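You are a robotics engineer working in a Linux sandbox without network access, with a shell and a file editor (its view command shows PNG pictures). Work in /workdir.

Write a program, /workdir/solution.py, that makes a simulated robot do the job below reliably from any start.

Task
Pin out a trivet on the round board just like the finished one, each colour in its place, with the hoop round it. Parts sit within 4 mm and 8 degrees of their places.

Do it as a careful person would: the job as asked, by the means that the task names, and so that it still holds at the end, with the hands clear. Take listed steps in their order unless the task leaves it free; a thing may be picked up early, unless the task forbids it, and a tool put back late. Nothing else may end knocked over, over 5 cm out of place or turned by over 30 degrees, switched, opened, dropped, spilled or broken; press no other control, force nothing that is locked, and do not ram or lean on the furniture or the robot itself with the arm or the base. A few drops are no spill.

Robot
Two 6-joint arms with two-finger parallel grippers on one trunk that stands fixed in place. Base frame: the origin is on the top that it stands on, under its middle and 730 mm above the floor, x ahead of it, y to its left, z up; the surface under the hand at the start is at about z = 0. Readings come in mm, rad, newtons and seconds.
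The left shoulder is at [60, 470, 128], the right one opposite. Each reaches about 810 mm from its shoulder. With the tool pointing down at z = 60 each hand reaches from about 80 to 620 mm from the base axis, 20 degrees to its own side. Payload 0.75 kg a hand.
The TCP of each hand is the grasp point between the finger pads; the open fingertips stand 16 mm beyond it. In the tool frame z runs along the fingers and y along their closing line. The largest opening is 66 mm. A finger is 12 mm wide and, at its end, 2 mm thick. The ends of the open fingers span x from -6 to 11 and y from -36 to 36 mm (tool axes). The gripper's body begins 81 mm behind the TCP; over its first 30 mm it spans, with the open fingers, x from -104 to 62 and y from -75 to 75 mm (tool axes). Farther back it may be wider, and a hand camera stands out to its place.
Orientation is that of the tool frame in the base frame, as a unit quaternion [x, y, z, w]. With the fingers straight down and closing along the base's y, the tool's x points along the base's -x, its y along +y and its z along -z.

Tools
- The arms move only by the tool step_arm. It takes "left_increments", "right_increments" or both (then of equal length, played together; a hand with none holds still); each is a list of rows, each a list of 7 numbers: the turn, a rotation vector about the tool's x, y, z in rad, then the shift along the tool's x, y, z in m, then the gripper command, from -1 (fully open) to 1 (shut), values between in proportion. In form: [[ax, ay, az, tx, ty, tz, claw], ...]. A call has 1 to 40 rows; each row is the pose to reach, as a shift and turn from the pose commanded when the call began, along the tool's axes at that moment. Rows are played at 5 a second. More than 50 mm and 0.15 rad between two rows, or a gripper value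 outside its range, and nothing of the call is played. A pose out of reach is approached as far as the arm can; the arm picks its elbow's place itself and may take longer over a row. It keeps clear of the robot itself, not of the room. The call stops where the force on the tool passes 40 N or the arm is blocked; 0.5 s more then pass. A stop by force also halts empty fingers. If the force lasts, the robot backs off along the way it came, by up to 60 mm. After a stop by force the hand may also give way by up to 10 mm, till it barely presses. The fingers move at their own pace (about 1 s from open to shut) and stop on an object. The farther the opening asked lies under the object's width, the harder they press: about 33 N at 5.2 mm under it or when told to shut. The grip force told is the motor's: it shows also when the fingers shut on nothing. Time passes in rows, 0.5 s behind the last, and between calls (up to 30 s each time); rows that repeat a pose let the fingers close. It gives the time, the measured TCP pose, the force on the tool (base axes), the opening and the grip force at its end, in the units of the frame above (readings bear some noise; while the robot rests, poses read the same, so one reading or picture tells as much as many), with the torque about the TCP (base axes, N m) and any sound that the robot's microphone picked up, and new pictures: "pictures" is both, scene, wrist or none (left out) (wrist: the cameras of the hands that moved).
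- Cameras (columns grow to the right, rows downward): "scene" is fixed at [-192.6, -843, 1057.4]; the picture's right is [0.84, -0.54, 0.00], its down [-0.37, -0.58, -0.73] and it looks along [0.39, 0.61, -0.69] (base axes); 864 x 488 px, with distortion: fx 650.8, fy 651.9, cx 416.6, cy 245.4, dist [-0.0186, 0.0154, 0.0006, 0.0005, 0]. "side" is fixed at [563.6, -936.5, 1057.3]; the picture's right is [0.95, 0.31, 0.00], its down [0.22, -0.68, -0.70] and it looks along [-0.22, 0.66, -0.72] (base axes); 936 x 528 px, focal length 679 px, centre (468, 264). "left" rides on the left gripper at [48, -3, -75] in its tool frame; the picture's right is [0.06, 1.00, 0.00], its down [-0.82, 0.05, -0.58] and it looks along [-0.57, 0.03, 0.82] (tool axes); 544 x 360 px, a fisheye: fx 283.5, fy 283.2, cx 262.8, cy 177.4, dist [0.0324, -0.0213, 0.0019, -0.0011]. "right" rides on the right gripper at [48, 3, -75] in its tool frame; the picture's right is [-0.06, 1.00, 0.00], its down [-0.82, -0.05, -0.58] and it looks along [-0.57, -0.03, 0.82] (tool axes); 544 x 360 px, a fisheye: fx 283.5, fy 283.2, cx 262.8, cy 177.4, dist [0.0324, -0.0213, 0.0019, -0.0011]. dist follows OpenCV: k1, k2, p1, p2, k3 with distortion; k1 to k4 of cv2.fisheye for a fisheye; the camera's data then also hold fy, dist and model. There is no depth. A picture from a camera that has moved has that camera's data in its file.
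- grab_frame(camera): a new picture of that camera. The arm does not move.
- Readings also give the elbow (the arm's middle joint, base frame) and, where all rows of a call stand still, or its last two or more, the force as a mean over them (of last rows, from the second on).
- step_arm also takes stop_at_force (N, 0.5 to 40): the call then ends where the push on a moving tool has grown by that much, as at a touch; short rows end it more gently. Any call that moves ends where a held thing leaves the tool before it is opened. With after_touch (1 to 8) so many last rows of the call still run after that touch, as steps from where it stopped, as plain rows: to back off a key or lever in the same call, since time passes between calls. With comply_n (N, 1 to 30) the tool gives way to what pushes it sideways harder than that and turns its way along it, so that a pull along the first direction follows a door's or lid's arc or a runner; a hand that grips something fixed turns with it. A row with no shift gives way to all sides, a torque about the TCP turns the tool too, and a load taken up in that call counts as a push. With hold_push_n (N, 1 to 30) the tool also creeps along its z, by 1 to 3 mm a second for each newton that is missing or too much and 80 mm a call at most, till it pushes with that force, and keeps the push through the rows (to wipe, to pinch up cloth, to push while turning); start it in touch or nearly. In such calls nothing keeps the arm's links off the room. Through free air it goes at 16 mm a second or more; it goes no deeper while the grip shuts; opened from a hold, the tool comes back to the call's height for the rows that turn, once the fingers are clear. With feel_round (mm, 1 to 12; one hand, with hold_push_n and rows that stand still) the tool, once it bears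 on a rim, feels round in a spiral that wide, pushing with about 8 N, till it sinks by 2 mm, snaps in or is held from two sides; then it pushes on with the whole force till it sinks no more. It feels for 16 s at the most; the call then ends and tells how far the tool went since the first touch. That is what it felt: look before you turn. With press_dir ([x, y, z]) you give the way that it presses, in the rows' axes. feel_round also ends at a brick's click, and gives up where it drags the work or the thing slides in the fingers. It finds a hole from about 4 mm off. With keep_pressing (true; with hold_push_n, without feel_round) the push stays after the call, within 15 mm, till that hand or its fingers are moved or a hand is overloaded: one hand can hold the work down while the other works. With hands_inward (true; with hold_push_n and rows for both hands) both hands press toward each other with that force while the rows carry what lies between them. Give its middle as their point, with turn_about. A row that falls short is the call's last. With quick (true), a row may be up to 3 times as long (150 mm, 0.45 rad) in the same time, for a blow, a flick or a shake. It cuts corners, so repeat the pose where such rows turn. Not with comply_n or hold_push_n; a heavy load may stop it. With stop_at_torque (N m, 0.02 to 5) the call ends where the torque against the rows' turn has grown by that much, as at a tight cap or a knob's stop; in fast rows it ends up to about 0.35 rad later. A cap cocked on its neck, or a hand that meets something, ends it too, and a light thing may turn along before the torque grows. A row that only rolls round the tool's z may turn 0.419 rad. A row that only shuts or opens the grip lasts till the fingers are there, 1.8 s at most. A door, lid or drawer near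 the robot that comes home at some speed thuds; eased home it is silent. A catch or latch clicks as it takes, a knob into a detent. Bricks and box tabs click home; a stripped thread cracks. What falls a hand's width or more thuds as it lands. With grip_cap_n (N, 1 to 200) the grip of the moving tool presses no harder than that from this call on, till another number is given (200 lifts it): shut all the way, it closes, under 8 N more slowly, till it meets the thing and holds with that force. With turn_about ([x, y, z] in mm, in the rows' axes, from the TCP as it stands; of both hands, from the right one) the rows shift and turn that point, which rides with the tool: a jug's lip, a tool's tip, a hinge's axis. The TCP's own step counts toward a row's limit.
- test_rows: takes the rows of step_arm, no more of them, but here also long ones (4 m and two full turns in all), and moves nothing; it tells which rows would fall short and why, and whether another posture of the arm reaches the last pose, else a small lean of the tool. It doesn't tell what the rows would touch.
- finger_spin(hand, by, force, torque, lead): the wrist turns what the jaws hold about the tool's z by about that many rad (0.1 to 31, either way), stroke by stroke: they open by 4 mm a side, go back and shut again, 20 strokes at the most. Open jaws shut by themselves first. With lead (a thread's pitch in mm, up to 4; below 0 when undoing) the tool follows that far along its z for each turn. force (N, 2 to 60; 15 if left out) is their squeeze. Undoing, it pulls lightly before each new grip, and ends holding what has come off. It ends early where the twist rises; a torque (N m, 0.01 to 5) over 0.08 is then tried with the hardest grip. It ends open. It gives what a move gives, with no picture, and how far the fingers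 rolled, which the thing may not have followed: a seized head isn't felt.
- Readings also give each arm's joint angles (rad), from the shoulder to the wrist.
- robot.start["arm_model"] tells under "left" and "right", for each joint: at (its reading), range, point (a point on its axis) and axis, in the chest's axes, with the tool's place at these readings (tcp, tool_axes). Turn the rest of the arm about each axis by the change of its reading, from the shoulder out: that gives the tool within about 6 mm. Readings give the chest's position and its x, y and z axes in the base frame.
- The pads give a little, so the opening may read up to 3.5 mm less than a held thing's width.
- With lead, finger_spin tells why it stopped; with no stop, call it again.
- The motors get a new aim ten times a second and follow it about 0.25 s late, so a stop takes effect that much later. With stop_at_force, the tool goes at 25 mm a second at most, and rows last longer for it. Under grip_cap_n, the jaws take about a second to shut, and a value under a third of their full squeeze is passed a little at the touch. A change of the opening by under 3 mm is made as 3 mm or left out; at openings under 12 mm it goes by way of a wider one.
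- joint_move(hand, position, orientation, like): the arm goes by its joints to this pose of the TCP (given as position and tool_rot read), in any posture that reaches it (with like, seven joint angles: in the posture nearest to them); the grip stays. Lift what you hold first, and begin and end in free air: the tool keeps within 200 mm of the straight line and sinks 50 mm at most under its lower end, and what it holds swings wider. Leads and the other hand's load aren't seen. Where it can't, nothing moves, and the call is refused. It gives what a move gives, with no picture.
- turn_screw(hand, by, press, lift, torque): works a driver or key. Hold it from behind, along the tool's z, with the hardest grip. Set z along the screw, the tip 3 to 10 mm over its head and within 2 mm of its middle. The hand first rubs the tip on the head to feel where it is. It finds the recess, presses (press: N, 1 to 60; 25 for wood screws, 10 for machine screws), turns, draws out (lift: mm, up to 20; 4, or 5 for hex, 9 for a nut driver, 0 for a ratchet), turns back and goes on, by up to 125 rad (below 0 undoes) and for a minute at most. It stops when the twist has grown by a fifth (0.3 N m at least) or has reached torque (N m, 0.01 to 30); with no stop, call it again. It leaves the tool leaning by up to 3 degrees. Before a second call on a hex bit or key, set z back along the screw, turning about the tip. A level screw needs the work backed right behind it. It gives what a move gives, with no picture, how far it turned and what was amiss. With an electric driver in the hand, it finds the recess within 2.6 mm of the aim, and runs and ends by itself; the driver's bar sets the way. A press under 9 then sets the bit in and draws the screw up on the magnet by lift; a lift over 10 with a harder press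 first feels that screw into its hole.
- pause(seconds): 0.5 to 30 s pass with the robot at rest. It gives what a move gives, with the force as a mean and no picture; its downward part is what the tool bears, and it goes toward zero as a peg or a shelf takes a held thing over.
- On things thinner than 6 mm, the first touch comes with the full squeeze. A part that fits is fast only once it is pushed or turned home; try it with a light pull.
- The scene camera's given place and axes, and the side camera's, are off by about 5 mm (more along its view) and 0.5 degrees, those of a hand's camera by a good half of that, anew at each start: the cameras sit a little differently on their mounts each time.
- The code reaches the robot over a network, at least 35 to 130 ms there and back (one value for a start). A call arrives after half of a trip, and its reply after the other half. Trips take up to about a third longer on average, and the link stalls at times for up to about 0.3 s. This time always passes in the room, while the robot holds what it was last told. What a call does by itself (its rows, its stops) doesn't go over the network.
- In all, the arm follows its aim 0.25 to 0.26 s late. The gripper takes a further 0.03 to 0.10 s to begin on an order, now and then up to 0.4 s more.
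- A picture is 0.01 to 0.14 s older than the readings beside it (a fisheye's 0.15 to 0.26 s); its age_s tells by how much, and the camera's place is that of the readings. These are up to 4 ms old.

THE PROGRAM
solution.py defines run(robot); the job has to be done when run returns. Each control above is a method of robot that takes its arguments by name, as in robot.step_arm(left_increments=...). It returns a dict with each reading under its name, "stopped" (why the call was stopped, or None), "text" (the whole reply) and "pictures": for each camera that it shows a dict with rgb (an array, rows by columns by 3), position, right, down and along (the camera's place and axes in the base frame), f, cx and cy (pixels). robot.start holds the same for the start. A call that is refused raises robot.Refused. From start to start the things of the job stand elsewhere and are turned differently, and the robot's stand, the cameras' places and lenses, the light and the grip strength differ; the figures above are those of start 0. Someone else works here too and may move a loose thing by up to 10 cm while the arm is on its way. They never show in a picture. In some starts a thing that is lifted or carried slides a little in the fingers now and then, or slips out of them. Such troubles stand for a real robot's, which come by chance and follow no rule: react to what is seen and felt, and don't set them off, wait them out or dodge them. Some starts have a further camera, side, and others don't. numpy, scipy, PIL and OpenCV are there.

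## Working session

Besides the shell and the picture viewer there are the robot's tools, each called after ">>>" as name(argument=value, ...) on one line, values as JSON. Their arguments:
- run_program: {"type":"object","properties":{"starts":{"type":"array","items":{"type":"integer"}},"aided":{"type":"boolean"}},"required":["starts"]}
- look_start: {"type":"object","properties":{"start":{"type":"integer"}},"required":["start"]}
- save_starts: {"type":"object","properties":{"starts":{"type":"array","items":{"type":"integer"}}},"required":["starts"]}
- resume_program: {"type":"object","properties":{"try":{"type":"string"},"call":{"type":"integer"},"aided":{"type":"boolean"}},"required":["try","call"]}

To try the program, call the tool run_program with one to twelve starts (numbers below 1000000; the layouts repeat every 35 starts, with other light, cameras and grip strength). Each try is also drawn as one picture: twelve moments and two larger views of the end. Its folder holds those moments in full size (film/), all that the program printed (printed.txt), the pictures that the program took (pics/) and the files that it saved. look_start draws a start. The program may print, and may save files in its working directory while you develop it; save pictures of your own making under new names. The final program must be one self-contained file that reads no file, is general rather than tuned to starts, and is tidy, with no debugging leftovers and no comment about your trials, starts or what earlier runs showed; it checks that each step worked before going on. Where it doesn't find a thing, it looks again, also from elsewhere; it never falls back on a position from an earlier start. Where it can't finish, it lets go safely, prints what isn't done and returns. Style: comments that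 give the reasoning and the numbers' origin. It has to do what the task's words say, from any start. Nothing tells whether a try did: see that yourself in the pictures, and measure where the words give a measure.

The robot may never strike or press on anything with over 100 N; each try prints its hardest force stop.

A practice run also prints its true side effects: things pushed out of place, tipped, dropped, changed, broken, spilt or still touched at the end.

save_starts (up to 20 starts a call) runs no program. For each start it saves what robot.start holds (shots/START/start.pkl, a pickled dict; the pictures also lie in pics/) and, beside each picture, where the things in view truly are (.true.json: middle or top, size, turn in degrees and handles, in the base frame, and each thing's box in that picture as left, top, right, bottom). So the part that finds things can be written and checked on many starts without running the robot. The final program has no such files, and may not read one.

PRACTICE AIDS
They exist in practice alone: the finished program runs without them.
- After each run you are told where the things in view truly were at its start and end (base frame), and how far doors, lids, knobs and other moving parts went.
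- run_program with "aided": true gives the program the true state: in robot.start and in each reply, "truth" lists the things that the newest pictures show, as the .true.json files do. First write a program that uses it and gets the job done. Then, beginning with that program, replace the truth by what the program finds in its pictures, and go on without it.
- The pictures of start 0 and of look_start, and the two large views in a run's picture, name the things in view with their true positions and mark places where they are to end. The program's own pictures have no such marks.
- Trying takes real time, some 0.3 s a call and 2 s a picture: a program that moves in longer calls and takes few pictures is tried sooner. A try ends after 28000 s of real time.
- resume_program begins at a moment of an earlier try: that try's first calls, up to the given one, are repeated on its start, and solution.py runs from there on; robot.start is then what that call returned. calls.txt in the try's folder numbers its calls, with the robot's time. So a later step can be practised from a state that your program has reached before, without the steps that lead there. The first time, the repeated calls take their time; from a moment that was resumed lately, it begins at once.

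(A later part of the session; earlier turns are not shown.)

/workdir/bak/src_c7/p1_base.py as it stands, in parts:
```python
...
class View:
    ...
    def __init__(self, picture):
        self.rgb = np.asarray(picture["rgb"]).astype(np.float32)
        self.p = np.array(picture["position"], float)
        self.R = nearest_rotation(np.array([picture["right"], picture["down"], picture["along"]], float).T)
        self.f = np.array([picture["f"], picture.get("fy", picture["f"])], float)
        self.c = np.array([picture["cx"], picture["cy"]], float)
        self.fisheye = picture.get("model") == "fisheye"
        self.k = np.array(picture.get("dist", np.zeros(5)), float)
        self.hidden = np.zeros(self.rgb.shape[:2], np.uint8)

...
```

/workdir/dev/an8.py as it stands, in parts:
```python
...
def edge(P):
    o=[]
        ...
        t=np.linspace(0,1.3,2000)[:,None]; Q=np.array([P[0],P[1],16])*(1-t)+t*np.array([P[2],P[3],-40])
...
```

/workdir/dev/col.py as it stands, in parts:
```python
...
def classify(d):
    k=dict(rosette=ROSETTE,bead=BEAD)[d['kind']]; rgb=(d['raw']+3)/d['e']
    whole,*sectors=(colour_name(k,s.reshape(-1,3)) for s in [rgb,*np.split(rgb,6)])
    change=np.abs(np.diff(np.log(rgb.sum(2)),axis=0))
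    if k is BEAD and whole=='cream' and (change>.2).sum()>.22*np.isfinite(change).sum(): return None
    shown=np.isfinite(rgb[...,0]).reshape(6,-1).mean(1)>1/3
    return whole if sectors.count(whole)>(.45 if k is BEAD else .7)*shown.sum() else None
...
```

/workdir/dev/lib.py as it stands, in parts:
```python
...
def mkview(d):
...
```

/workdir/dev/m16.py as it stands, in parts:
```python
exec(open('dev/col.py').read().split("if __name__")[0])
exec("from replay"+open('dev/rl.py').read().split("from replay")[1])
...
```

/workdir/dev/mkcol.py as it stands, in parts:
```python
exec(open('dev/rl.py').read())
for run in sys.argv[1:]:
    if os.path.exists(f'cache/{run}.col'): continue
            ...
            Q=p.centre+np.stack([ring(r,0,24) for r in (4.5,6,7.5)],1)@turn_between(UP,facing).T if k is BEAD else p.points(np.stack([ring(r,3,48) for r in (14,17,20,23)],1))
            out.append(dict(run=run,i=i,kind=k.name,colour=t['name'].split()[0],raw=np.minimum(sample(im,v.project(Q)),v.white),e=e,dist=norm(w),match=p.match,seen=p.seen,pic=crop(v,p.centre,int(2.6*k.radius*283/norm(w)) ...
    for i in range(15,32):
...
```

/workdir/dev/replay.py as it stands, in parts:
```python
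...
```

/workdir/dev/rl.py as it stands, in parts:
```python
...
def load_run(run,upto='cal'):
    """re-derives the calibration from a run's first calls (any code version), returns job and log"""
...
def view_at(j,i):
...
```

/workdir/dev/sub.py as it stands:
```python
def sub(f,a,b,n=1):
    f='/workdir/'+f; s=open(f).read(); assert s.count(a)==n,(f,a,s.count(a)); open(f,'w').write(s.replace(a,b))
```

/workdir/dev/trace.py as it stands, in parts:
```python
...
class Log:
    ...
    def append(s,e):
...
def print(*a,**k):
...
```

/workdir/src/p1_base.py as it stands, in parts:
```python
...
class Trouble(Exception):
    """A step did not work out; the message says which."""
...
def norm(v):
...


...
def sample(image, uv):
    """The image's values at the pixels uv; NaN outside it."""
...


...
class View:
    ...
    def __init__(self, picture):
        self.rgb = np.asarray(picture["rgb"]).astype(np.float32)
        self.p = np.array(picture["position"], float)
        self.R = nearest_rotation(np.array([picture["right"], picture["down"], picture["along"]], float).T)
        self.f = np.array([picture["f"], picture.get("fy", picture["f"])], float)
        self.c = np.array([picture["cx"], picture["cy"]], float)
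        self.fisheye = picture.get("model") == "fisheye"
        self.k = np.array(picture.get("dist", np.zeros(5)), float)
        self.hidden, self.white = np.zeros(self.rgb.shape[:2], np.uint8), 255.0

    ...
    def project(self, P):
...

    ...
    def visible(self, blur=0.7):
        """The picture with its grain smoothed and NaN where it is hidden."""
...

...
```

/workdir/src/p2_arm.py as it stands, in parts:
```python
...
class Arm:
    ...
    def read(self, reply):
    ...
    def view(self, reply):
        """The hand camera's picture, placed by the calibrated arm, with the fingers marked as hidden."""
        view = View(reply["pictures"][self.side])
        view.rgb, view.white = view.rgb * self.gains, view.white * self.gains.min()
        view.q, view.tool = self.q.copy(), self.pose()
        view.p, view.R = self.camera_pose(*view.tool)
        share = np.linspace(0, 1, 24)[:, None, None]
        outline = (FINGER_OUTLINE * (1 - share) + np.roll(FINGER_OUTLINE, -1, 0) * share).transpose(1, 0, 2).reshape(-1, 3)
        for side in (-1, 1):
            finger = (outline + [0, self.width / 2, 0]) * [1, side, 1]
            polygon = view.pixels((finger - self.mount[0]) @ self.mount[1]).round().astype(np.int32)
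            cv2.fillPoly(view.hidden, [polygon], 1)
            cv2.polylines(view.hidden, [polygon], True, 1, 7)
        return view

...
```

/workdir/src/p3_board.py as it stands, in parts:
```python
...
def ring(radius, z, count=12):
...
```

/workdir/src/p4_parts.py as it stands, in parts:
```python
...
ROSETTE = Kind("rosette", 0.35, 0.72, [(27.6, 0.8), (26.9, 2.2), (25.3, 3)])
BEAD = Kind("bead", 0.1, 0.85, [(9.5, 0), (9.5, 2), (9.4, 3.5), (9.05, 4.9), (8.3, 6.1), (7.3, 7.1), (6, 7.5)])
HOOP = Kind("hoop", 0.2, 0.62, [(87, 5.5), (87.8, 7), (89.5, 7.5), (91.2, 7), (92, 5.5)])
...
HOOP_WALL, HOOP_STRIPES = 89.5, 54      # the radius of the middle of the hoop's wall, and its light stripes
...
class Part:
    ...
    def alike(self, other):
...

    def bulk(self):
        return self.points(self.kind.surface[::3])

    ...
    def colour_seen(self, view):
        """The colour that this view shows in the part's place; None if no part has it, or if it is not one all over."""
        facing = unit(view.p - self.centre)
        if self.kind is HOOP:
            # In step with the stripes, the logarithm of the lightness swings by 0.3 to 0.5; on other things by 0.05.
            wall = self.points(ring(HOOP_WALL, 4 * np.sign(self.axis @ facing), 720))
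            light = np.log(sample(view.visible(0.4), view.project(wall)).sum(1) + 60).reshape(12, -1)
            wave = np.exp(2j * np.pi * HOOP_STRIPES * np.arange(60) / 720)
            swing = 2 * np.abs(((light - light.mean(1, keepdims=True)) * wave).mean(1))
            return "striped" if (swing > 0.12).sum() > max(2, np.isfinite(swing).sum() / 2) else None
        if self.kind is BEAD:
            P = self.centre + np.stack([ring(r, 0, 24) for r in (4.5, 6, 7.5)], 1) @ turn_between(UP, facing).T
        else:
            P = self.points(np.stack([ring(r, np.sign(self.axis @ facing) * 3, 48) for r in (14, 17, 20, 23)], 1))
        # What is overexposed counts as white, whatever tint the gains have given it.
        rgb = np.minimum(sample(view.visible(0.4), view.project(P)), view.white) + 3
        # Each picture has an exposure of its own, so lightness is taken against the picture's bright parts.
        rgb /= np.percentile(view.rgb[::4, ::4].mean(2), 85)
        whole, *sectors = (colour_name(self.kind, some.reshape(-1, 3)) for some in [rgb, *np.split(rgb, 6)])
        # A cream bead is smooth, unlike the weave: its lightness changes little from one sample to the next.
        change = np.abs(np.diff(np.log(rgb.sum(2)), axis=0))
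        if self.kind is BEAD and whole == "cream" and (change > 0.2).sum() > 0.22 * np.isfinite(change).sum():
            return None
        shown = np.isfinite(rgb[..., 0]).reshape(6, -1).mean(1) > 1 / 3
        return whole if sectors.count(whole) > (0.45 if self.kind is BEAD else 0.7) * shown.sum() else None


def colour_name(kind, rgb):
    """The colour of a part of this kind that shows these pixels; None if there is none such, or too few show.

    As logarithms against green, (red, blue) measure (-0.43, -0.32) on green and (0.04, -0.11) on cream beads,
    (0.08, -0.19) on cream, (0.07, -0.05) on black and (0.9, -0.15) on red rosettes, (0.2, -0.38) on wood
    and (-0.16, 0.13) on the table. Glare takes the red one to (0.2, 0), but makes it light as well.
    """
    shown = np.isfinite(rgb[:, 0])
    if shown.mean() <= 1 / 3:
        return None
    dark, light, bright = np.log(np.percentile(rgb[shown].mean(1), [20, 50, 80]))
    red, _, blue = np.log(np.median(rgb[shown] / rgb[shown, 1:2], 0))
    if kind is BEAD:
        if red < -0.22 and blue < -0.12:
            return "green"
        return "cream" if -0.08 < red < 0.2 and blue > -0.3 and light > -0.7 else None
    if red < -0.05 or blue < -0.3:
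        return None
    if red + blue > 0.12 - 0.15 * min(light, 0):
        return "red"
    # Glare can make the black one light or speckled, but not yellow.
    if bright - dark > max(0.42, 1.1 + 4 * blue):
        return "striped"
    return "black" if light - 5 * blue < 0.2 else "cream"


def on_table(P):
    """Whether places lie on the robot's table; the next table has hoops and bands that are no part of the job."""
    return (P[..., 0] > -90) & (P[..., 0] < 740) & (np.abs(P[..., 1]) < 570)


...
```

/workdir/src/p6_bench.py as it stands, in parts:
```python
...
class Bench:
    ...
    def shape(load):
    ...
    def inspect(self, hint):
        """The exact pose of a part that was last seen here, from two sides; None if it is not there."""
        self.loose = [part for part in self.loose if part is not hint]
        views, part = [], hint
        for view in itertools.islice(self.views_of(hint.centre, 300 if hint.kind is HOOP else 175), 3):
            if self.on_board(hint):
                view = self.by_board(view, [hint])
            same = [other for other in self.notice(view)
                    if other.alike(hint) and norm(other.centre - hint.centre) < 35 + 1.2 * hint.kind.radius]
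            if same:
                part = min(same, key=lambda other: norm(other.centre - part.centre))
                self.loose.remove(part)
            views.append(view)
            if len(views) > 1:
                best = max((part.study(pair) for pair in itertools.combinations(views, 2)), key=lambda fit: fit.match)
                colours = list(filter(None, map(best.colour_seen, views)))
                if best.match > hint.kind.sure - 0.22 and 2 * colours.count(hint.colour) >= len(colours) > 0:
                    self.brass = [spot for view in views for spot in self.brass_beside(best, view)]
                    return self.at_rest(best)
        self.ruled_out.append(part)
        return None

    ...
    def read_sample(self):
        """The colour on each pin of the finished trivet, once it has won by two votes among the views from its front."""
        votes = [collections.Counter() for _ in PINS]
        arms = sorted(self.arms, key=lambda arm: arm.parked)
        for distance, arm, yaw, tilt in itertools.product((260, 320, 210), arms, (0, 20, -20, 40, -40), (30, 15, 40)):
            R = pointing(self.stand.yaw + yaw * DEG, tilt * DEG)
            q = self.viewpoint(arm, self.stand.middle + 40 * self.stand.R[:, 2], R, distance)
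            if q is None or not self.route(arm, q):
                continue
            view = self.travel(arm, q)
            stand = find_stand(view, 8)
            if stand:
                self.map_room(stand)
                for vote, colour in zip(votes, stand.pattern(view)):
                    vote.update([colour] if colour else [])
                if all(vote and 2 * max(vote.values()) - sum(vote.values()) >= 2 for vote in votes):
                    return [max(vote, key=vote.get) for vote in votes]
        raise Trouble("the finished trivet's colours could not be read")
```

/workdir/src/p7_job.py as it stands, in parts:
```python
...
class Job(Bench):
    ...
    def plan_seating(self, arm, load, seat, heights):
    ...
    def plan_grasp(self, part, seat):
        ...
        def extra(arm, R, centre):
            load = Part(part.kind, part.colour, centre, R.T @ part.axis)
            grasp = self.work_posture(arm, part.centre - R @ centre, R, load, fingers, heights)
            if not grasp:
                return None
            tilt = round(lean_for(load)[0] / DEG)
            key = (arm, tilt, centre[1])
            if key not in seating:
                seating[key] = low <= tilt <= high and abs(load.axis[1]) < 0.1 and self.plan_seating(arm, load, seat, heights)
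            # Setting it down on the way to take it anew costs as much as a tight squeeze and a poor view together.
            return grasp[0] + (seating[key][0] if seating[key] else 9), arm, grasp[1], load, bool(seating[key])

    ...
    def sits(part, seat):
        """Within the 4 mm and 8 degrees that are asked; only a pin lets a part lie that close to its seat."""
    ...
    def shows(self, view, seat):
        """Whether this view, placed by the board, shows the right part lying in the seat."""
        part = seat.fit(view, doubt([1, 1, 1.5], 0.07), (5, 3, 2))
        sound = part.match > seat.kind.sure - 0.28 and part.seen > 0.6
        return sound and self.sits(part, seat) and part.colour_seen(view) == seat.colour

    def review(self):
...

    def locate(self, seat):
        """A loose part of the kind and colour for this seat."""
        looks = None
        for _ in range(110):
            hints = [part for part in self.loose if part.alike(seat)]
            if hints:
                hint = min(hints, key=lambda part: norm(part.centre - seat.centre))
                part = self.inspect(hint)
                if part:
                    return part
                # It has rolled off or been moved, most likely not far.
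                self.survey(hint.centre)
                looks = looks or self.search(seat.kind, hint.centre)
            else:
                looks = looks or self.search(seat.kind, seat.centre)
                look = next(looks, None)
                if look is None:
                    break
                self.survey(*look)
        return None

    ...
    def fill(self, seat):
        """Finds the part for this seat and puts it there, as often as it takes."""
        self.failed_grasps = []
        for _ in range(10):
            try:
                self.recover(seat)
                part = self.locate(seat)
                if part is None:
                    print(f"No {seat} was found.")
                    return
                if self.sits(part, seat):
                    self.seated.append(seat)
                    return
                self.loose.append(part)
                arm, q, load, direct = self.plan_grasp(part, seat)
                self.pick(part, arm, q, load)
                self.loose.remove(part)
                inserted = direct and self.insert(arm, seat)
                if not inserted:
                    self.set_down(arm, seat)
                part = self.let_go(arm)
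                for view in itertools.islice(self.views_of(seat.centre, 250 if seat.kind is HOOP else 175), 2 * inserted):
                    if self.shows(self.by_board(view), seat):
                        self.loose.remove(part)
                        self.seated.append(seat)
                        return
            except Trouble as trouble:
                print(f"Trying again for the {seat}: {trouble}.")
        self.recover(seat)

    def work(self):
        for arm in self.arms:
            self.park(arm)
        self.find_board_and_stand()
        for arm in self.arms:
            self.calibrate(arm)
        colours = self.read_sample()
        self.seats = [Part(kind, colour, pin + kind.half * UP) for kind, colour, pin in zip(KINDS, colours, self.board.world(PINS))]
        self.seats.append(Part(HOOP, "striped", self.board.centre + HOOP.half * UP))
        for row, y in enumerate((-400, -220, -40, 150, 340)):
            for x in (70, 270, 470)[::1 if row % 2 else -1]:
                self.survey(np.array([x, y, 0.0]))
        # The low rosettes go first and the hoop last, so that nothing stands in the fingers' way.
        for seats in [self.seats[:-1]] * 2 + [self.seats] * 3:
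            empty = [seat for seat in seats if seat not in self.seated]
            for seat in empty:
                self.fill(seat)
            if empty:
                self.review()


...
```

View /workdir/t.png

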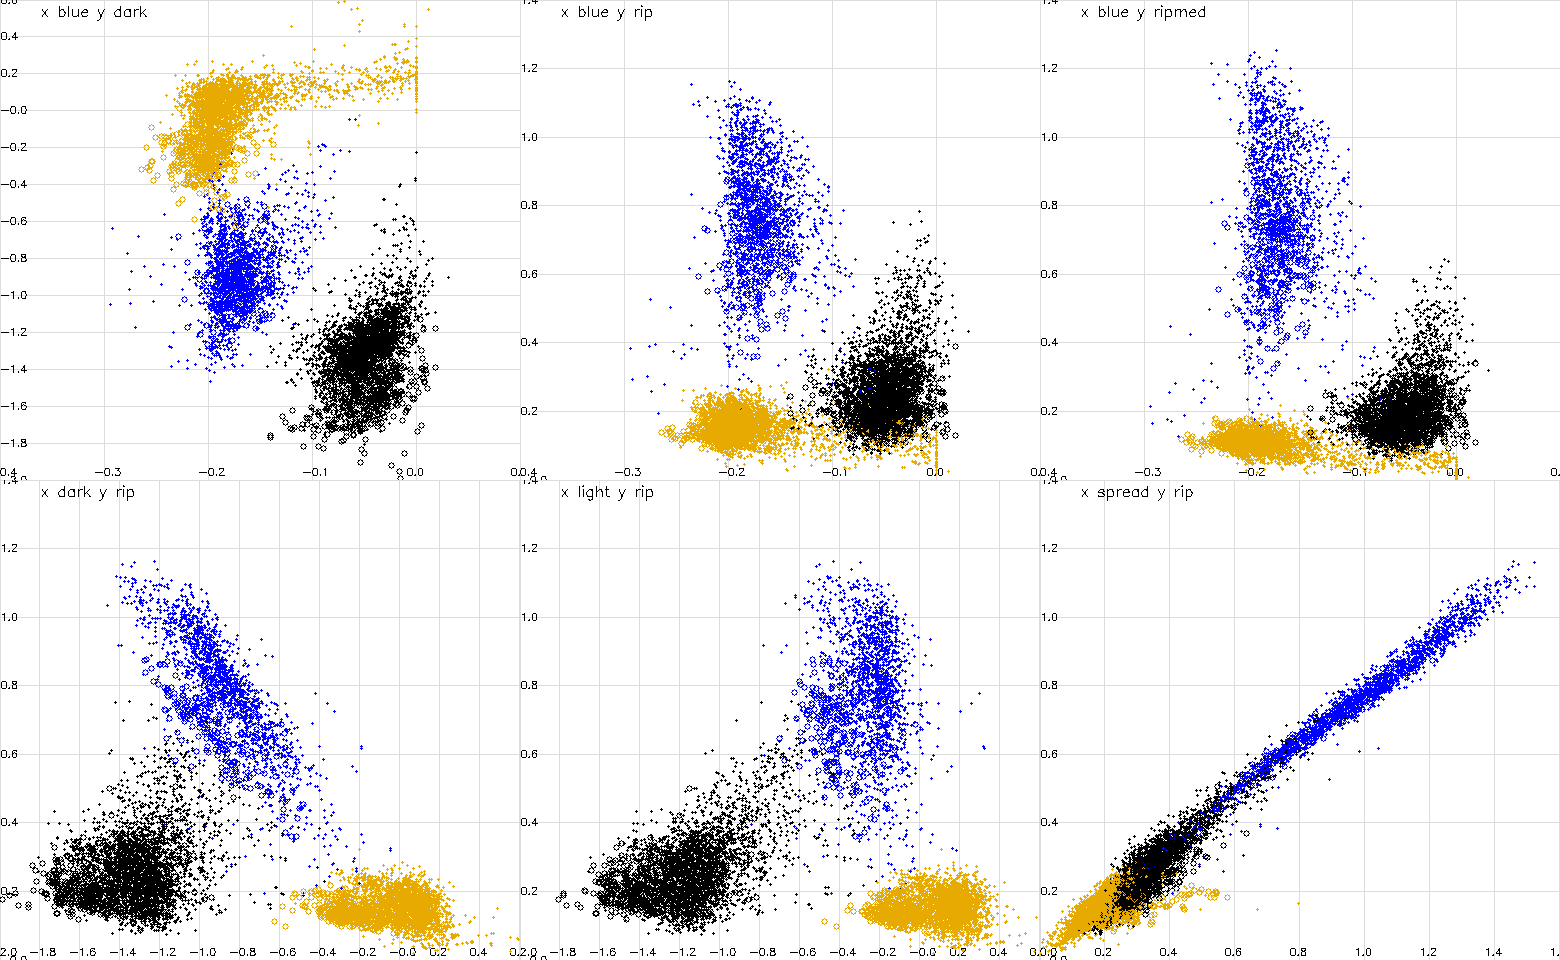

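```bash
cd /workdir; cat > dev/q4.py <<'E'
import glob,cv2,numpy as np
for run in sorted(glob.glob('runs/01[4567]*')):
    o=[]
    for side in ('left','right'):
        fs=sorted(glob.glob(f'{run}/pics/*_{side}.png'))[:60:2]
        if not fs: continue
        m=np.array([np.percentile(cv2.blur(cv2.imread(f),(3,3)).reshape(-1,3)[:,::-1],99.95,axis=0) for f in fs])
        o.append(np.percentile(m,90,axis=0).round().astype(int).tolist())
    if min(map(min,o))<243: print(run[5:],o)
E
python dev/q4.py
```

```text
014_start526 [[254, 252, 240], [255, 255, 255]]
014_start527 [[255, 250, 229], [236, 230, 220]]
014_start532 [[254, 244, 240], [255, 255, 255]]
014_start536 [[255, 254, 238], [255, 255, 255]]
014_start539 [[255, 255, 236], [255, 255, 255]]
014_start540 [[255, 254, 255], [255, 244, 232]]
014_start544 [[247, 240, 238], [255, 255, 255]]
015_start526 [[249, 245, 237], [255, 255, 255]]
015_start588 [[253, 246, 240], [238, 239, 226]]
015_start591 [[247, 240, 236], [255, 255, 255]]
015_start592 [[255, 247, 217], [255, 255, 255]]
015_start613 [[200, 195, 194], [255, 251, 235]]
016_start631 [[255, 243, 234], [255, 255, 254]]
016_start639 [[255, 255, 255], [252, 246, 241]]
016_start655 [[255, 240, 225], [255, 255, 250]]
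016_start661 [[255, 255, 254], [255, 247, 229]]
017_start631 [[255, 243, 229], [255, 255, 246]]
017_start655 [[255, 246, 228], [255, 255, 253]]
017_start701 [[238, 238, 236], [255, 255, 255]]
017_start706 [[255, 253, 234], [255, 255, 254]]
017_start716 [[255, 255, 254], [231, 231, 237]]
017_start720 [[255, 255, 255], [247, 236, 230]]
```

```bash
cd /workdir; cat > dev/q3.py <<'E'
import sys
exec(open('/workdir/dev/rl.py').read())
j=load_run('017_start631'); ims=[]
print([a.gains for a in j.arms])
for i in (90,91,114,115):
    v=view_at(j,i); P=np.array([281.8,98.9,24])+ring(18,0,48); x=sample(v.visible(.4),v.project(P)); print(v.side,v.white,np.percentile(x,[20,50,90],axis=0).round().tolist(),np.percentile(v.rgb[::4,::4].mean(2),85), np.percentile(v.rgb.reshape(-1,3),99.5,axis=0))
E
python dev/q3.py
```

```text
[array([0.89, 1.  , 1.15], dtype=float32), array([0.97, 1.  , 1.1 ], dtype=float32)]
left 225.81198 [[196.0, 201.0, 174.0], [202.0, 220.0, 216.0], [205.0, 224.0, 240.0]] 164.36555 [208.1  224.   238.41]
left 225.81198 [[168.0, 164.0, 141.0], [198.0, 212.0, 199.0], [202.0, 221.0, 232.0]] 162.84196 [205.44 221.   233.82]
left 225.81198 [[205.0, 212.0, 194.0], [210.0, 227.0, 225.0], [213.0, 233.0, 255.0]] 170.10822 [215.19 233.   249.87]
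left 225.81198 [[179.0, 180.0, 164.0], [199.0, 215.0, 204.0], [202.0, 221.0, 232.0]] 162.23766 [204.56 221.   233.82]
```

```bash
cd /workdir; cp -r src bak/src_c8; cat > /tmp/e.py <<'E'
exec(open('/workdir/dev/sub.py').read())
sub('src/p1_base.py','self.hidden, self.white = np.zeros(self.rgb.shape[:2], np.uint8), 255.0','self.hidden = np.zeros(self.rgb.shape[:2], np.uint8)')
sub('src/p2_arm.py','view.rgb, view.white = view.rgb * self.gains, view.white * self.gains.min()','view.rgb = view.rgb * self.gains')
sub('src/p4_parts.py','''        # What is overexposed counts as white, whatever tint the gains have given it.
        rgb = np.minimum(sample(view.visible(0.4), view.project(P)), view.white) + 3
''','''        # Red is the first to be overexposed, at a level of its own in each picture; all that is as bright counts as white.
        white = max(np.percentile(view.rgb[::2, ::2, 0], 99.9), 180)
        rgb = np.minimum(sample(view.visible(0.4), view.project(P)), white) + 3
''')
sub('src/p4_parts.py','(colour_name(self.kind, some.reshape(-1, 3)) for some','(colour_name(self.kind, some) for some')
s=open('src/p4_parts.py').read()
a=s.index('def colour_name'); b=s.index('def on_table')
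s=s[:a]+'''def colour_name(kind, rings):
    """The colour of a part of this kind that shows these pixels, taken along rings; None if there is none such.

    As logarithms against green, (red, blue) measure (-0.43, -0.32) on green and (0.04, -0.11) on cream beads,
    (0.08, -0.19) on cream, (0.07, -0.05) on black and (0.9, -0.15) on red rosettes, (0.2, -0.38) on wood
    and (-0.16, 0.13) on the table. Glare takes the red one to (0.2, 0), but makes it light as well.
    """
    rgb = rings[np.isfinite(rings[..., 0])]
    if rgb.size <= rings.size / 3:
        return None
    dark, light = np.log(np.percentile(rgb.mean(1), [20, 50]))
    red, _, blue = np.log(np.median(rgb / rgb[:, 1:2], 0))
    if kind is BEAD:
        if red < -0.22 and blue < -0.12:
            return "green"
        return "cream" if -0.08 < red < 0.2 and blue > -0.3 and light > -0.7 else None
    if red < -0.06 or blue < -0.3:
        return None
    if red + blue > 0.12 - 0.15 * min(light, 0):
        return "red"
    # Glare can make the black one light or speckled, but neither yellow nor light all over.
    if dark < 8 * blue - 0.15:
        return "black"
    # Two samples on is the next stripe: lightness changes by 0.2 to 1.2 there, on cream by 0.1 even under a shadow's edge.
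    change = np.abs(np.log(rings[2:].sum(2) / rings[:-2].sum(2)))
    return "striped" if (change > 0.24 + 0.15 * dark).sum() > np.isfinite(change).sum() / 2 else "cream"


'''+s[b:]
open('src/p4_parts.py','w').write(s)
sub('dev/mkcol.py','raw=np.minimum(sample(im,v.project(Q)),v.white),e=e,dist=norm(w),match=p.match','raw=np.minimum(sample(im,v.project(Q)),W(v)),e=e,dist=norm(w),match=p.match')
sub('dev/mkcol.py','raw=np.minimum(sample(im,v.project(Q)),v.white)','raw=np.minimum(sample(im,v.project(Q)),W(v))')
sub('dev/mkcol.py','for run in sys.argv','W=lambda v:max(np.percentile(v.rgb[::2, ::2, 0], 99.9), 180)\nfor run in sys.argv')
sub('dev/col.py','colour_name(k,s.reshape(-1,3))','colour_name(k,s)')
E
python /tmp/e.py; grep -n white src/*.py; python dev/col.py | tr '\n' ' '
mkdir -p cache/old2; mv cache/*.col cache/old2/; R=$(ls runs | grep -E '^01[234567]'); (echo $R | cut -d' ' -f1-32 | xargs python dev/mkcol.py > /tmp/a.txt 2>&1 &) ; (echo $R | cut -d' ' -f33-64 | xargs python dev/mkcol.py > /tmp/b.txt 2>&1 &)
```

```text
src/p3_board.py:21:    """Red against blue: about 0.18 on wood, 0 on white and -0.09 on the table."""
src/p4_parts.py:235:        # Red is the first to be overexposed, at a level of its own in each picture; all that is as bright counts as white.
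src/p4_parts.py:236:        white = max(np.percentile(view.rgb[::2, ::2, 0], 99.9), 180)
src/p4_parts.py:237:        rgb = np.minimum(sample(view.visible(0.4), view.project(P)), white) + 3
(False, 'bead', 'cream', 'None') 134 (False, 'bead', 'cream', 'cream') 2923 (False, 'bead', 'green', 'None') 11 (False, 'bead', 'green', 'green') 3225 (False, 'rosette', 'black', 'None') 32 (False, 'rosette', 'black', 'black') 3198 (False, 'rosette', 'black', 'striped') 2 (False, 'rosette', 'cream', 'None') 121 (False, 'rosette', 'cream', 'cream') 2594 (False, 'rosette', 'red', 'red') 2694 (False, 'rosette', 'striped', 'None') 68 (False, 'rosette', 'striped', 'striped') 1602 (True, 'bead', 'cream', 'None') 60 (True, 'bead', 'cream', 'cream') 634 (True, 'bead', 'green', 'None') 5 (True, 'bead', 'green', 'green') 709 (True, 'rosette', 'black', 'black') 470 (True, 'rosette', 'cream', 'None') 31 (True, 'rosette', 'cream', 'cream') 444 (True, 'rosette', 'red', 'red') 474 (True, 'rosette', 'striped', 'striped') 239 
```

```bash
cd /workdir; grep -v -E 'notice|shift|settle|  load' runs/017_start631/trace.txt | cut -c1-190 | sed -n 56,140p | grep -v '^  File\|^    '
```

```text
 392   1626   insert True
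 395   1632    shows red rosette [-0.1  0.4  0.1] t1 m0.86 s1.00 red [true red [329.0, 12.0, 21.0] t0]
 395   1632 DONE red rosette [true red [329.0, 12.0, 21.0] t0]
 395   1632 FILL cream bead [357.5  42.4  25.5]
 398   1650   inspect [173.7 -58.8  11.1] -> cream bead [173.3 -67.7   7.1] t0 m0.94 [true cream [170.0, -69.0, 8.0] t0]
 398   1650   grasp left hold [ 3.  0. 11.] tilt 6 turn -2 direct
 412   1690   insert True
 415   1696    shows cream bead [ 0.2 -0.5  0.6] t1 m0.86 s1.00 cream [true cream [356.0, 39.0, 26.0] t0]
 415   1696 DONE cream bead [true cream [356.0, 39.0, 26.0] t0]
 415   1696 FILL green bead [319.3 107.2  25.5]
 418   1713   inspect [403.3  -0.7  11.1] -> green bead [405.9   1.9   7.8] t0 m0.90 [true green [403.0, -1.0, 8.0] t0]
 418   1713   grasp left hold [ 3.  0. 11.] tilt 6 turn 7 direct
 436   1755   insert True
 439   1761    shows green bead [ 0.4 -0.2  0.1] t7 m0.80 s1.00 green [true green [318.0, 105.0, 26.0] t0]
 439   1761 DONE green bead [true green [318.0, 105.0, 26.0] t0]
 439   1761 FILL cream bead [244.1 106.6  25.5]
 442   1776   inspect [  95.2 -132.2   11.6] -> cream bead [  93.2 -144.8    7.7] t0 m0.92 [true cream [89.0, -144.0, 8.0] t0]
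 442   1776   grasp right hold [ 3.  0. 11.] tilt 12 turn -1 direct
 443   1783   TROUBLE Trying again for the cream bead: the cream bead is no longer where it was.
 446   1795   inspect [  93.2 -144.8    7.7] -> None
 449   1810   inspect [ 170.1 -139.3    9.4] -> cream bead [ 169.2 -140.2    7.6] t0 m0.92 [true cream [165.0, -140.0, 8.0] t0]
 449   1810   grasp right hold [ 3.  0. 11.] tilt 12 turn -44 direct
 457   1832    ARRIVE OFF [-1.1 -0.4 -6.1]
 463   1840   insert True
 468   1860    ARRIVE OFF [-0.8  0.9 -4.4]
 468   1860    shows cream bead [ 0.   0.6 -0.3] t1 m0.88 s1.00 cream [true cream [242.0, 106.0, 26.0] t0]
 468   1860 DONE cream bead [true cream [242.0, 106.0, 26.0] t0]
 468   1860 FILL green bead [207.1  41.1  25.5]
 470   1869   inspect [ 69.8 103.7  11.9] -> green bead [ 65.5 100.2   7.4] t0 m0.93 [true green [63.0, 96.0, 8.0] t0]
 470   1869   grasp left hold [ 3.  0. 11.] tilt -6 turn 107 direct
 487   1904   insert True
 490   1910    shows green bead [ 0.3  0.2 -0.2] t2 m0.95 s1.00 green [true green [205.0, 40.0, 26.0] t0]
 490   1910 DONE green bead [true green [205.0, 40.0, 26.0] t0]
 490   1910 FILL cream bead [245.2 -23.7  25.5]
 493   1927   inspect [ 100.2 -281.    12.7] -> cream bead [  96.9 -291.4    7.6] t0 m0.95 [true cream [92.0, -291.0, 8.0] t0]
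 493   1927   grasp right hold [ 3.  0. 11.] tilt -6 turn -2 direct
 506   1956   insert True
 509   1963    shows cream bead [-0.5 -0.4 -0.1] t4 m0.92 s1.00 cream [true cream [242.0, -26.0, 26.0] t0]
 509   1963 DONE cream bead [true cream [242.0, -26.0, 26.0] t0]
 509   1963 FILL green bead [320.4 -23.   25.5]
 511   1976   inspect [  65.1 -338.5   10.8] -> green bead [  63.2 -339.7    7.7] t0 m0.94 [true green [58.0, -339.0, 8.0] t0]
 511   1976   grasp right hold [ 3.  0. 11.] tilt -24 turn -3 direct
 524   2010   insert True
 527   2020    shows green bead [0.5 0.3 0.3] t3 m0.91 s1.00 green [true green [318.0, -25.0, 26.0] t0]
 527   2020 DONE green bead [true green [318.0, -25.0, 26.0] t0]
 528   2023    NOSHOW striped rosette [0.1 0.2 0.4] t1 m0.60 s1.00 None [true striped [280.0, 40.0, 21.0] t0]
 528   2023    shows black rosette [ 0.2 -0.9 -0. ] t3 m0.62 s1.00 black [true black [329.0, 68.0, 21.0] t0]
 528   2023    shows red rosette [0.7 0.  0.2] t1 m0.68 s0.74 red [true red [231.0, 69.0, 21.0] t0]
 528   2023    shows black rosette [-0.1 -0.4 -0.3] t1 m0.82 s1.00 black [true black [230.0, 11.0, 21.0] t0]
 528   2023    shows red rosette [0.2 1.5 0.4] t3 m0.80 s1.00 red [true red [329.0, 12.0, 21.0] t0]
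 528   2023    NOSHOW cream bead [ 0.2 -0.3  0.2] t1 m0.78 s1.00 None [true cream [356.0, 39.0, 26.0] t0]
 528   2023    NOSHOW green bead [1.  0.  0.3] t1 m0.75 s1.00 None [true green [318.0, 105.0, 26.0] t0]
 528   2023    NOSHOW cream bead [ 2.5 -1.7 -0.8] t2 m0.42 s0.86 cream [true cream [242.0, 106.0, 26.0] t0]
 528   2023    shows green bead [0.1 0.3 0.1] t3 m0.86 s1.00 green [true green [205.0, 40.0, 26.0] t0]
 528   2023    shows cream bead [-0.4 -0.3  0.1] t1 m0.93 s1.00 cream [true cream [242.0, -26.0, 26.0] t0]
 528   2023    shows green bead [0.8 0.3 0.4] t8 m0.92 s1.00 green [true green [318.0, -25.0, 26.0] t0]
 530   2036    NOSHOW striped rosette [-0.2  0.1  0. ] t2 m0.63 s1.00 None [true striped [280.0, 40.0, 21.0] t0]
 530   2036    shows cream bead [ 0.3 -0.3  0.4] t1 m0.69 s1.00 cream [true cream [356.0, 39.0, 26.0] t0]
 530   2036    shows green bead [ 0.6 -0.2  0.2] t7 m0.89 s1.00 green [true green [318.0, 105.0, 26.0] t0]
 530   2036    shows cream bead [-0.8  0.6 -0.2] t1 m0.84 s1.00 cream [true cream [242.0, 106.0, 26.0] t0]
 531   2041    shows striped rosette [0.1 0.6 0.3] t4 m0.54 s1.00 striped [true striped [280.0, 40.0, 21.0] t0]
 531   2041 FILL cream rosette [281.8  98.9  21. ]
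 592   2356   inspect [286.5 105.   19.2] -> None
 619   2524   TROUBLE No cream rosette was found.
 619   2524 FAILED cream rosette [true cream [279.0, 97.0, 21.0] t0]
 619   2524 FILL cream rosette [282.8 -15.4  21. ]
 625   2558   inspect [285.5 107.8  17.3] -> cream rosette [281.8  99.   26.9] t0 m0.80 [true cream [281.0, 97.0, 26.0] t0]
 625   2558   grasp left hold [ 3.   0.  14.3] tilt 18 turn 93 direct
 643   2592   insert True
 646   2599    ARRIVE OFF [ 0.6  0.8 -8.7]
 646   2599    NOSHOW cream rosette [ 0.2 -0.1  4.1] t9 m0.65 s1.00 cream [true cream [280.0, -17.0, 27.0] t14]
 648   2614    NOSHOW cream rosette [0.1 0.  6.3] t2 m0.52 s1.00 cream [true cream [280.0, -17.0, 27.0] t14]
 651   2631    ARRIVE OFF [-1.4 -0.1 -6.7]
 651   2631   inspect [284.4 -16.5  21. ] -> cream rosette [282.4 -15.1  28.4] t14 m0.71 [true cream [280.0, -17.0, 27.0] t14]
 651   2631   grasp right hold [ 3.  0. 13.] tilt 6 turn -20 direct
 665   2668   insert True
 668   2675    NOSHOW cream rosette [0.1 0.  7.2] t1 m0.48 s1.00 cream [true cream [280.0, -17.0, 27.0] t15]
 670   2690    ARRIVE OFF [ 1.1 -0.8 -4.4]
 670   2690    NOSHOW cream rosette [0.3 0.  5.8] t13 m0.78 s1.00 cream [true cream [280.0, -17.0, 27.0] t15]
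 673   2706   inspect [282.4 -15.1  21. ] -> cream rosette [283.3 -15.   28.1] t15 m0.69 [true cream [280.0, -17.0, 27.0] t15]
 673   2706   grasp right hold [ 3.   0.  14.3] tilt 6 turn -23 direct
 688   2733   insert True
 691   2740    NOSHOW cream rosette [ 0.3 -0.1  7.2] t1 m0.50 s1.00 cream [true cream [280.0, -18.0, 27.0] t15]
 693   2755    ARRIVE OFF [-0.1  0.7 -5.8]
 693   2755    NOSHOW cream rosette [ 0.2 -0.   6.7] t14 m0.72 s1.00 cream [true cream [280.0, -18.0, 27.0] t15]
```

```bash
cd /workdir; for r in runs/01[234567]*; do grep -H -A12 -E 'not in the fingers|does not show in|leaves|left the' $r/trace.txt | grep -E 'TROUBLE|inspect|grasp|DONE|FAILED' | cut -c6-200 | sed 's/trace.txt//' | head -8; done | head -70; cat runs/01[234567]*/printed.txt | sed -E 's/(cream|green|red|black|striped) //g' | grep -v '^ ' | cut -c1-110 | sort | uniq -c | sort -rn | head -20
```

```text
012_start23/: 298    818   TROUBLE Trying again for the cream bead: the right arm was stopped: stopped in row 7 (right hand): the held thing left the tool; the commanded pose is now the 
012_start23/- 306    858   inspect [248.6 -21.9  25.5] -> None
012_start23/- 311    895   inspect [282.4   5.2  12.6] -> None
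012_start4/: 343    834   TROUBLE Trying again for the striped hoop: the striped hoop does not show in the fingers.
012_start4/- 351    858   inspect [ 421.8 -399.8    7.5] -> striped hoop [ 422.1 -400.3    7.6] t0 m0.84 [true striped [428.0, -402.0, 8.0] t0]
012_start4/- 351    858   grasp right hold [ 3.  89.5 14. ] tilt 0 turn -35 direct
012_start4/- 352    862   TROUBLE Trying again for the striped hoop: the striped hoop is no longer where it was.
012_start4/- 354    869   inspect [ 422.1 -400.3    7.6] -> striped hoop [ 378.1 -357.2   12.4] t0 m0.54 [true striped [383.0, -357.0, 8.0] t0]
012_start4/- 354    869   grasp right hold [ 3.  89.5 14. ] tilt 0 turn -8 direct
013_start265/: 154    400   TROUBLE Trying again for the cream rosette: the left arm was stopped: stopped in row 7 (left hand): the held thing left the tool; the commanded pose is now th
013_start265/- 160    414   inspect [224.3 341.6  25.1] -> cream rosette [225.  341.   25.1] t0 m0.69 [true cream [223.0, 344.0, 25.0] t0]
013_start265/- 160    414   grasp left hold [ 3.   0.  11.5] tilt 6 turn 34 direct
014_start532/: 323    784   TROUBLE Trying again for the striped hoop: the right arm was stopped: stopped in row 5 (right hand): the held thing left the tool; the commanded pose is now t
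014_start532/- 329    800   inspect [ 423.8 -251.4    7.5] -> striped hoop [ 428.1 -260.5    7.1] t0 m0.82 [true striped [430.0, -250.0, 8.0] t0]
014_start532/- 329    800   grasp right hold [ 3.  89.5 14. ] tilt 0 turn -14 direct
014_start543/: 669   2333   TROUBLE Trying again for the black rosette: the black rosette is not in the fingers.
014_start543/- 670   2334   TROUBLE Trying again for the black rosette: the left arm was stopped: it fell short.
014_start543/- 675   2356   inspect [279.3  68.7  29.7] -> black rosette [278.5  69.7  29.4] t10 m0.59 [true black [280.0, 69.0, 26.0] t0]
014_start543/- 675   2356   TROUBLE Trying again for the black rosette: no hand can get at the black rosette.
014_start543/- 675   2356 FAILED black rosette 
014_start543/- 677   2366   inspect [358.4 302.4  20.2] -> red rosette [355.9 300.5  25.1] t0 m0.86 [true red [360.0, 300.0, 25.0] t0]
014_start543/- 677   2366   grasp left hold [ 3.   0.  11.5] tilt 6 turn 5 INDIRECT
014_start543/: 832   2753   TROUBLE Trying again for the black rosette: the black rosette is not in the fingers.
014_start547/: 243    729   TROUBLE Trying again for the red rosette: the red rosette does not show in the fingers.
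014_start547/- 248    752   inspect [326.    8.6  21. ] -> red rosette [325.7  12.   21.1] t0 m0.86 [true red [329.0, 11.0, 21.0] t0]
014_start547/- 248    752 DONE red rosette [true red [329.0, 11.0, 21.0] t0]
014_start547/- 251    770   inspect [353.7 -66.2  10.8] -> cream bead [353.7 -66.1   7.4] t0 m0.92 [true cream [358.0, -67.0, 8.0] t0]
014_start547/- 251    770   grasp right hold [ 3.  0. 11.] tilt 6 turn 52 direct
016_start639/: 125    352   TROUBLE Trying again for the black rosette: the left arm was stopped: stopped in row 30 (left hand): the held thing left the tool; the commanded pose is now t
016_start639/- 132    388   inspect [180.7  14.6  21. ] -> black rosette [186.   22.4  37.6] t29 m0.73 [true black [186.0, 20.0, 37.0] t29]
016_start639/- 132    388   grasp right hold [ 3.   0.  11.5] tilt 18 turn 14 direct
016_start639/: 233    627   TROUBLE Trying again for the green bead: the green bead does not show in the fingers.
016_start639/- 237    640   inspect [262.2 106.4  25.5] -> green bead [262.5  99.6  31.4] t84 m0.72 [true green [263.0, 97.0, 31.0] t87]
016_start639/- 237    640   grasp left hold [ 3.  0. 11.] tilt 84 turn -47 INDIRECT
017_start713/: 176    416   TROUBLE Trying again for the cream rosette: the cream rosette does not show in the fingers.
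017_start713/- 181    438   inspect [274.6 -15.6  21. ] -> cream rosette [275.9 -14.6  21.2] t0 m0.76 [true cream [280.0, -17.0, 21.0] t0]
017_start713/- 181    438 DONE cream rosette [true cream [280.0, -17.0, 21.0] t0]
017_start713/- 184    452   inspect [303.4 302.   23.4] -> red rosette [302.1 302.2  25.1] t0 m0.88 [true red [310.0, 300.0, 25.0] t0]
017_start713/- 184    452   grasp left hold [ 3.   0.  11.5] tilt 6 turn -2 direct
     61 The trivet is pinned out, with the hoop round it.
     56 Trying again for the bead: the right arm was stopped: it fell short.
     26 Trying again for the rosette: no hand can get at the rosette.
     20 Trying again for the bead: the bead is no longer where it was.
     15 Trying again for the bead: the right arm was stopped: stopped in row 3 (right hand): the force on the tool pas
      5 Trying again for the hoop: the hoop is no longer where it was.
      5 No rosette was found.
      4 Trying again for the rosette: the rosette is not in the fingers.
      2 Trying again for the rosette: the rosette does not show in the fingers.
      2 Trying again for the hoop: no hand can get at the hoop.
      2 Trying again for the bead: the right arm was stopped: stopped in row 34 (right hand): the arm was blocked (arm
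      2 Trying again for the bead: the left arm was stopped: stopped in row 7 (left hand): the force on the tool passe
      2 Traceback (most recent call last):
      2 SystemError: dev abort
      1 Trying again for the rosette: the left arm was stopped: stopped in row 7 (left hand): the held thing left the 
      1 Trying again for the rosette: the left arm was stopped: stopped in row 30 (left hand): the held thing left the
      1 Trying again for the rosette: the left arm was stopped: it fell short.
      1 Trying again for the hoop: the right arm was stopped: stopped in row 5 (right hand): the held thing left the t
      1 Trying again for the hoop: the right arm was stopped: stopped in row 3 (right hand): the force on the tool pas
      1 Trying again for the hoop: the right arm was stopped: it fell short.
```

```bash
cd /workdir; cat > /tmp/e.py <<'E'
exec(open('/workdir/dev/sub.py').read())
sub('src/p7_job.py','''        sound = part.match > seat.kind.sure - 0.28 and part.seen > 0.6
        return sound and self.sits(part, seat) and part.colour_seen(view) == seat.colour
''','''        # Its colour was checked before it was picked up, so a clear outline will do where the light hides the colour.
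        needed = {seat.colour: seat.kind.sure - 0.28, None: seat.kind.sure}.get(part.colour_seen(view), 1)
        return part.match > needed and part.seen > 0.6 and self.sits(part, seat)
''')
sub('src/p6_bench.py','''                if best.match > hint.kind.sure - 0.22 and 2 * colours.count(hint.colour) >= len(colours) > 0:
''','''                if best.match > hint.kind.sure - 0.22 * bool(colours) and 2 * colours.count(hint.colour) >= len(colours):
''')
sub('src/p6_bench.py','''        """The colour on each pin of the finished trivet, once it has won by two votes among the views from its front."""''',
'''        """The colour on each pin of the finished trivet, by the votes of views from its front; a lead of two is enough."""''')
sub('src/p6_bench.py','''                    return [max(vote, key=vote.get) for vote in votes]
        raise Trouble("the finished trivet's colours could not be read")
''','''                    break
        if not all(votes):
            raise Trouble("the finished trivet's colours could not be read")
        return [max(vote, key=vote.get) for vote in votes]
''')
sub('src/p4_parts.py','''    def bulk(self):''','''    def overlaps(self, other):
        """Whether the two lie across each other by over 4 mm, as seen from above; seated parts are 1 mm or more apart."""
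        apart, radii = norm((other.centre - self.centre)[:2]), sorted([self.kind.radius, other.kind.radius])
        return apart < sum(radii) - 4 and (radii[1] < HOOP.radius or apart + radii[0] > HOOP_WALL + 2)

    def bulk(self):''')
sub('src/p7_job.py','''                seating[key] = low <= tilt <= high and abs(load.axis[1]) < 0.1 and self.plan_seating(arm, load, seat, heights)
''','''                suits = part.alike(seat) and low <= tilt <= high and abs(load.axis[1]) < 0.1
                seating[key] = suits and self.plan_seating(arm, load, seat, heights)
''')
sub('src/p7_job.py','''    def locate(self, seat):''','''    def in_the_way(self, seat):
        """A part that has come to lie across this seat and does not belong there; None if the seat is free."""
        for hint in [part for part in self.loose if part.overlaps(seat) and not part.alike(seat)]:
            part = self.inspect(hint)
            if part and part.overlaps(seat):
                return part
            self.loose += [part] if part else []
        return None

    def locate(self, seat):''')
sub('src/p7_job.py','''                part = self.locate(seat)
''','''                part = self.in_the_way(seat) or self.locate(seat)
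''')
sub('src/p7_job.py','''                if self.sits(part, seat):
                    self.seated''','''                if part.alike(seat) and self.sits(part, seat):
                    self.seated''')
sub('src/p7_job.py','''        # The low rosettes go first and the hoop last, so that nothing stands in the fingers' way.
        for seats in [self.seats[:-1]] * 2 + [self.seats] * 3:
            empty = [seat for seat in seats if seat not in self.seated]
''','''        # Rosettes come first, as they would catch on the beads, and the hoop last, as it would be in the fingers' way.
        for kinds in [(ROSETTE,)] * 3 + [(ROSETTE, BEAD)] * 2 + [(ROSETTE, BEAD, HOOP)] * 3:
            empty = [seat for seat in self.seats if seat.kind in kinds and seat not in self.seated]
''')
E
python /tmp/e.py; cat dev/plan_test.py; tail -n 1 /tmp/a.txt /tmp/b.txt
```

```text
exec(open('dev/lib.py').read())
class FR:
    class Refused(Exception): pass
def setup(n):
    r=FR(); r.start=pickle.load(open(f'shots/{n}/start.pkl','rb'))
    T=[]
    for f in glob.glob(f'shots/{n}/pics/*.true.json'):
        for x in json.load(open(f))['things']:
            if not any(y['name']==x['name'] and norm(np.array(x['centre'])-y['centre'])<6 for y in T): T.append(x)
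    j=Job(r); j.rows=0; j.det=0
    for a in j.arms:
        def follow(path,look=False,a=a):
            if path is None: raise Trouble('no route')
            j.rows+=len(path); j.sg=min(getattr(j,'sg',999),*(j.shoulder_gap(a,q) for q in path)); a.q=path[-1].copy()
        a.follow=follow; a.aim_known=True
    views=[View(r.start['pictures'][c]) for c in('scene','side') if c in r.start['pictures']]
    b=max([board_candidates(v)[0] for v in views],key=lambda s:s[0])[1]
    j.board=Board([min((230,280,330),key=lambda x:abs(x-b[0])),40,18])
    st=[x for x in T if 'finished' in x['name']]
    stand=None
    for v in views: stand=stand or find_stand(v,30)
    if stand is None and st:
        yaw=(st[0]['yaw']+90)*DEG; stand=Stand(np.array(st[0]['centre'])*[1,1,0]-27*heading(yaw)+106*UP,yaw,30)
    j.map_room(stand)
    P=Heights.places(); sh=j.board.centre[0]-280
    j.wood[:]=0
    j.wood[(abs(P[...,0]-200-sh)<17)&(P[...,1]<-85)&(P[...,1]>-360)]=1
    ros=[x for x in T if 'rosette' in x['name'] and x['centre'][1]>0]
    for x in T:
        if x['centre'][1]<-590: continue
        k=ROSETTE if 'rosette' in x['name'] else BEAD if 'bead' in x['name'] else HOOP if 'hoop' in x['name'] else None
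        if k:
            c=np.array(x['centre'],float)
            if k is not ROSETTE: c[2]-=.5
            j.loose.append(Part(k,x['name'].split()[0],c,UP*np.cos(x['tilt']*DEG)+heading(x['yaw']*DEG)*np.sin(x['tilt']*DEG)))
    return j
_fw=find_way; STAT=[]
def find_way(arm,a,b,c):
    t=time.time(); r=_fw(arm,a,b,c)
    if r is None or time.time()-t>.3: STAT.append(f"{len(r) if r else 'X'}/{len(arm.swing(a,b))}:{time.time()-t:.1f}")
    return r
def one(n):
    STAT.clear(); t0=time.time(); j=setup(n); out=[]
    if j.stand is None: print(n,'no stand'); return
    for a in j.arms: j.park(a)
    cal=[]
    for arm in j.arms:
        k=0; outward=-np.sign(arm.shoulder[1])
        for yaw,tilt,roll,d in CALIBRATION_VIEWS:
            R=pointing(bearing(j.board.centre-arm.shoulder)-outward*yaw*DEG,tilt*DEG,roll*DEG); q=arm.posture(j.board.centre-R@SIGHT*d,R)
            if q is None or j.room(arm,q)<16 or not j.route(arm,q): continue
            j.travel(arm,q); k+=1
        cal.append(k)
    ns=0
    for distance,arm,yaw,tilt in itertools.product((260,320,210),j.arms,(0,20,-20,40,-40),(30,15,40)):
        q=j.viewpoint(arm,j.stand.middle+40*j.stand.R[:,2],pointing(j.stand.yaw+yaw*DEG,tilt*DEG),distance)
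        ns+= q is not None and bool(j.route(arm,q))
    j.map_room(Stand(j.stand.middle,j.stand.yaw,8))
    sv=sum(len(list(itertools.islice(j.views_of(np.array([x,y,0.]),330),1))) for y in (-400,-220,-40,150,340) for x in (70,270,470))
    names=dict(s='striped',b='black',c='cream',r='red',g='green')
    j.seats=[Part(k,names[c],p+k.half*UP) for k,c,p in zip(KINDS,'sbcrbcrcgcgcg',j.board.world(PINS))]+[Part(HOOP,'striped',j.board.centre+7.5*UP)]
    for seat in j.seats:
        for attempt in range(3):
            H=[p for p in j.loose if p.alike(seat)]
            if not H: out.append('-'); j.seated.append(seat); break
            part=min(H,key=lambda p:norm(p.centre-seat.centre))
            try:
                nv=len(list(itertools.islice(j.views_of(part.centre,300 if part.kind is HOOP else 175),3)))
                t=time.time(); arm,q,load,direct=j.plan_grasp(part,seat); t=time.time()-t
                pad=load.centre*[1,0,1]; j.travel(arm,arm.shifted(q,pad,HOVER*UP)); arm.q=arm.shifted(q,pad,14*UP); arm.load=load; j.loose.remove(part)
                R=arm.forward(q)[1]; turn=wrap(bearing(np.cross(R[:,1],UP))-bearing(part.centre-arm.shoulder))/DEG
                s=f"{arm.side[0]}{lean_for(load)[0]/DEG:.0f}"+(f"/{turn:.0f}" if abs(turn)>100 else '')+('' if nv==3 else f'v{nv}')+(f'({t:.0f}s)' if t>3 else '')
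                if direct:
                    c,q=j.plan_seating(arm,load,seat,j.obstacles()); j.travel(arm,arm.shifted(q,j.underside(load),24*UP)); arm.load=None; j.seated.append(seat); out.append(s+('!' if c>2.5 else '')+(f'e{q[2]/DEG:.0f}' if q[2]<50*DEG else '')); break
                arm.nudge=arm.settle=lambda *a,**k:None; j.check_load=lambda *a:None
                j.set_down(arm,seat); p=load.placed(*arm.pose()); p.centre[2]=p.kind.half; p.axis=UP; j.loose.append(p); arm.load=None
                out.append(s+f'>[{part.centre[0]:.0f},{part.centre[1]:.0f}>{p.centre[0]:.0f},{p.centre[1]:.0f}]')
            except Trouble as e:
                out.append(f'FAIL({e} {part.centre})')
                for a in j.arms: a.load=None
                break
    for a in j.arms: j.park(a)
    print(n,int(j.board.centre[0]),cal,ns,sv,' '.join(out),f'sg {j.sg:.0f} rows {j.rows} {time.time()-t0:.0f}s',' '.join(STAT),flush=True)
if __name__=='__main__':
    for n in map(int,sys.argv[1:]): one(n)
==> /tmp/a.txt <==
013_start265 288

==> /tmp/b.txt <==
016_start631 326
```

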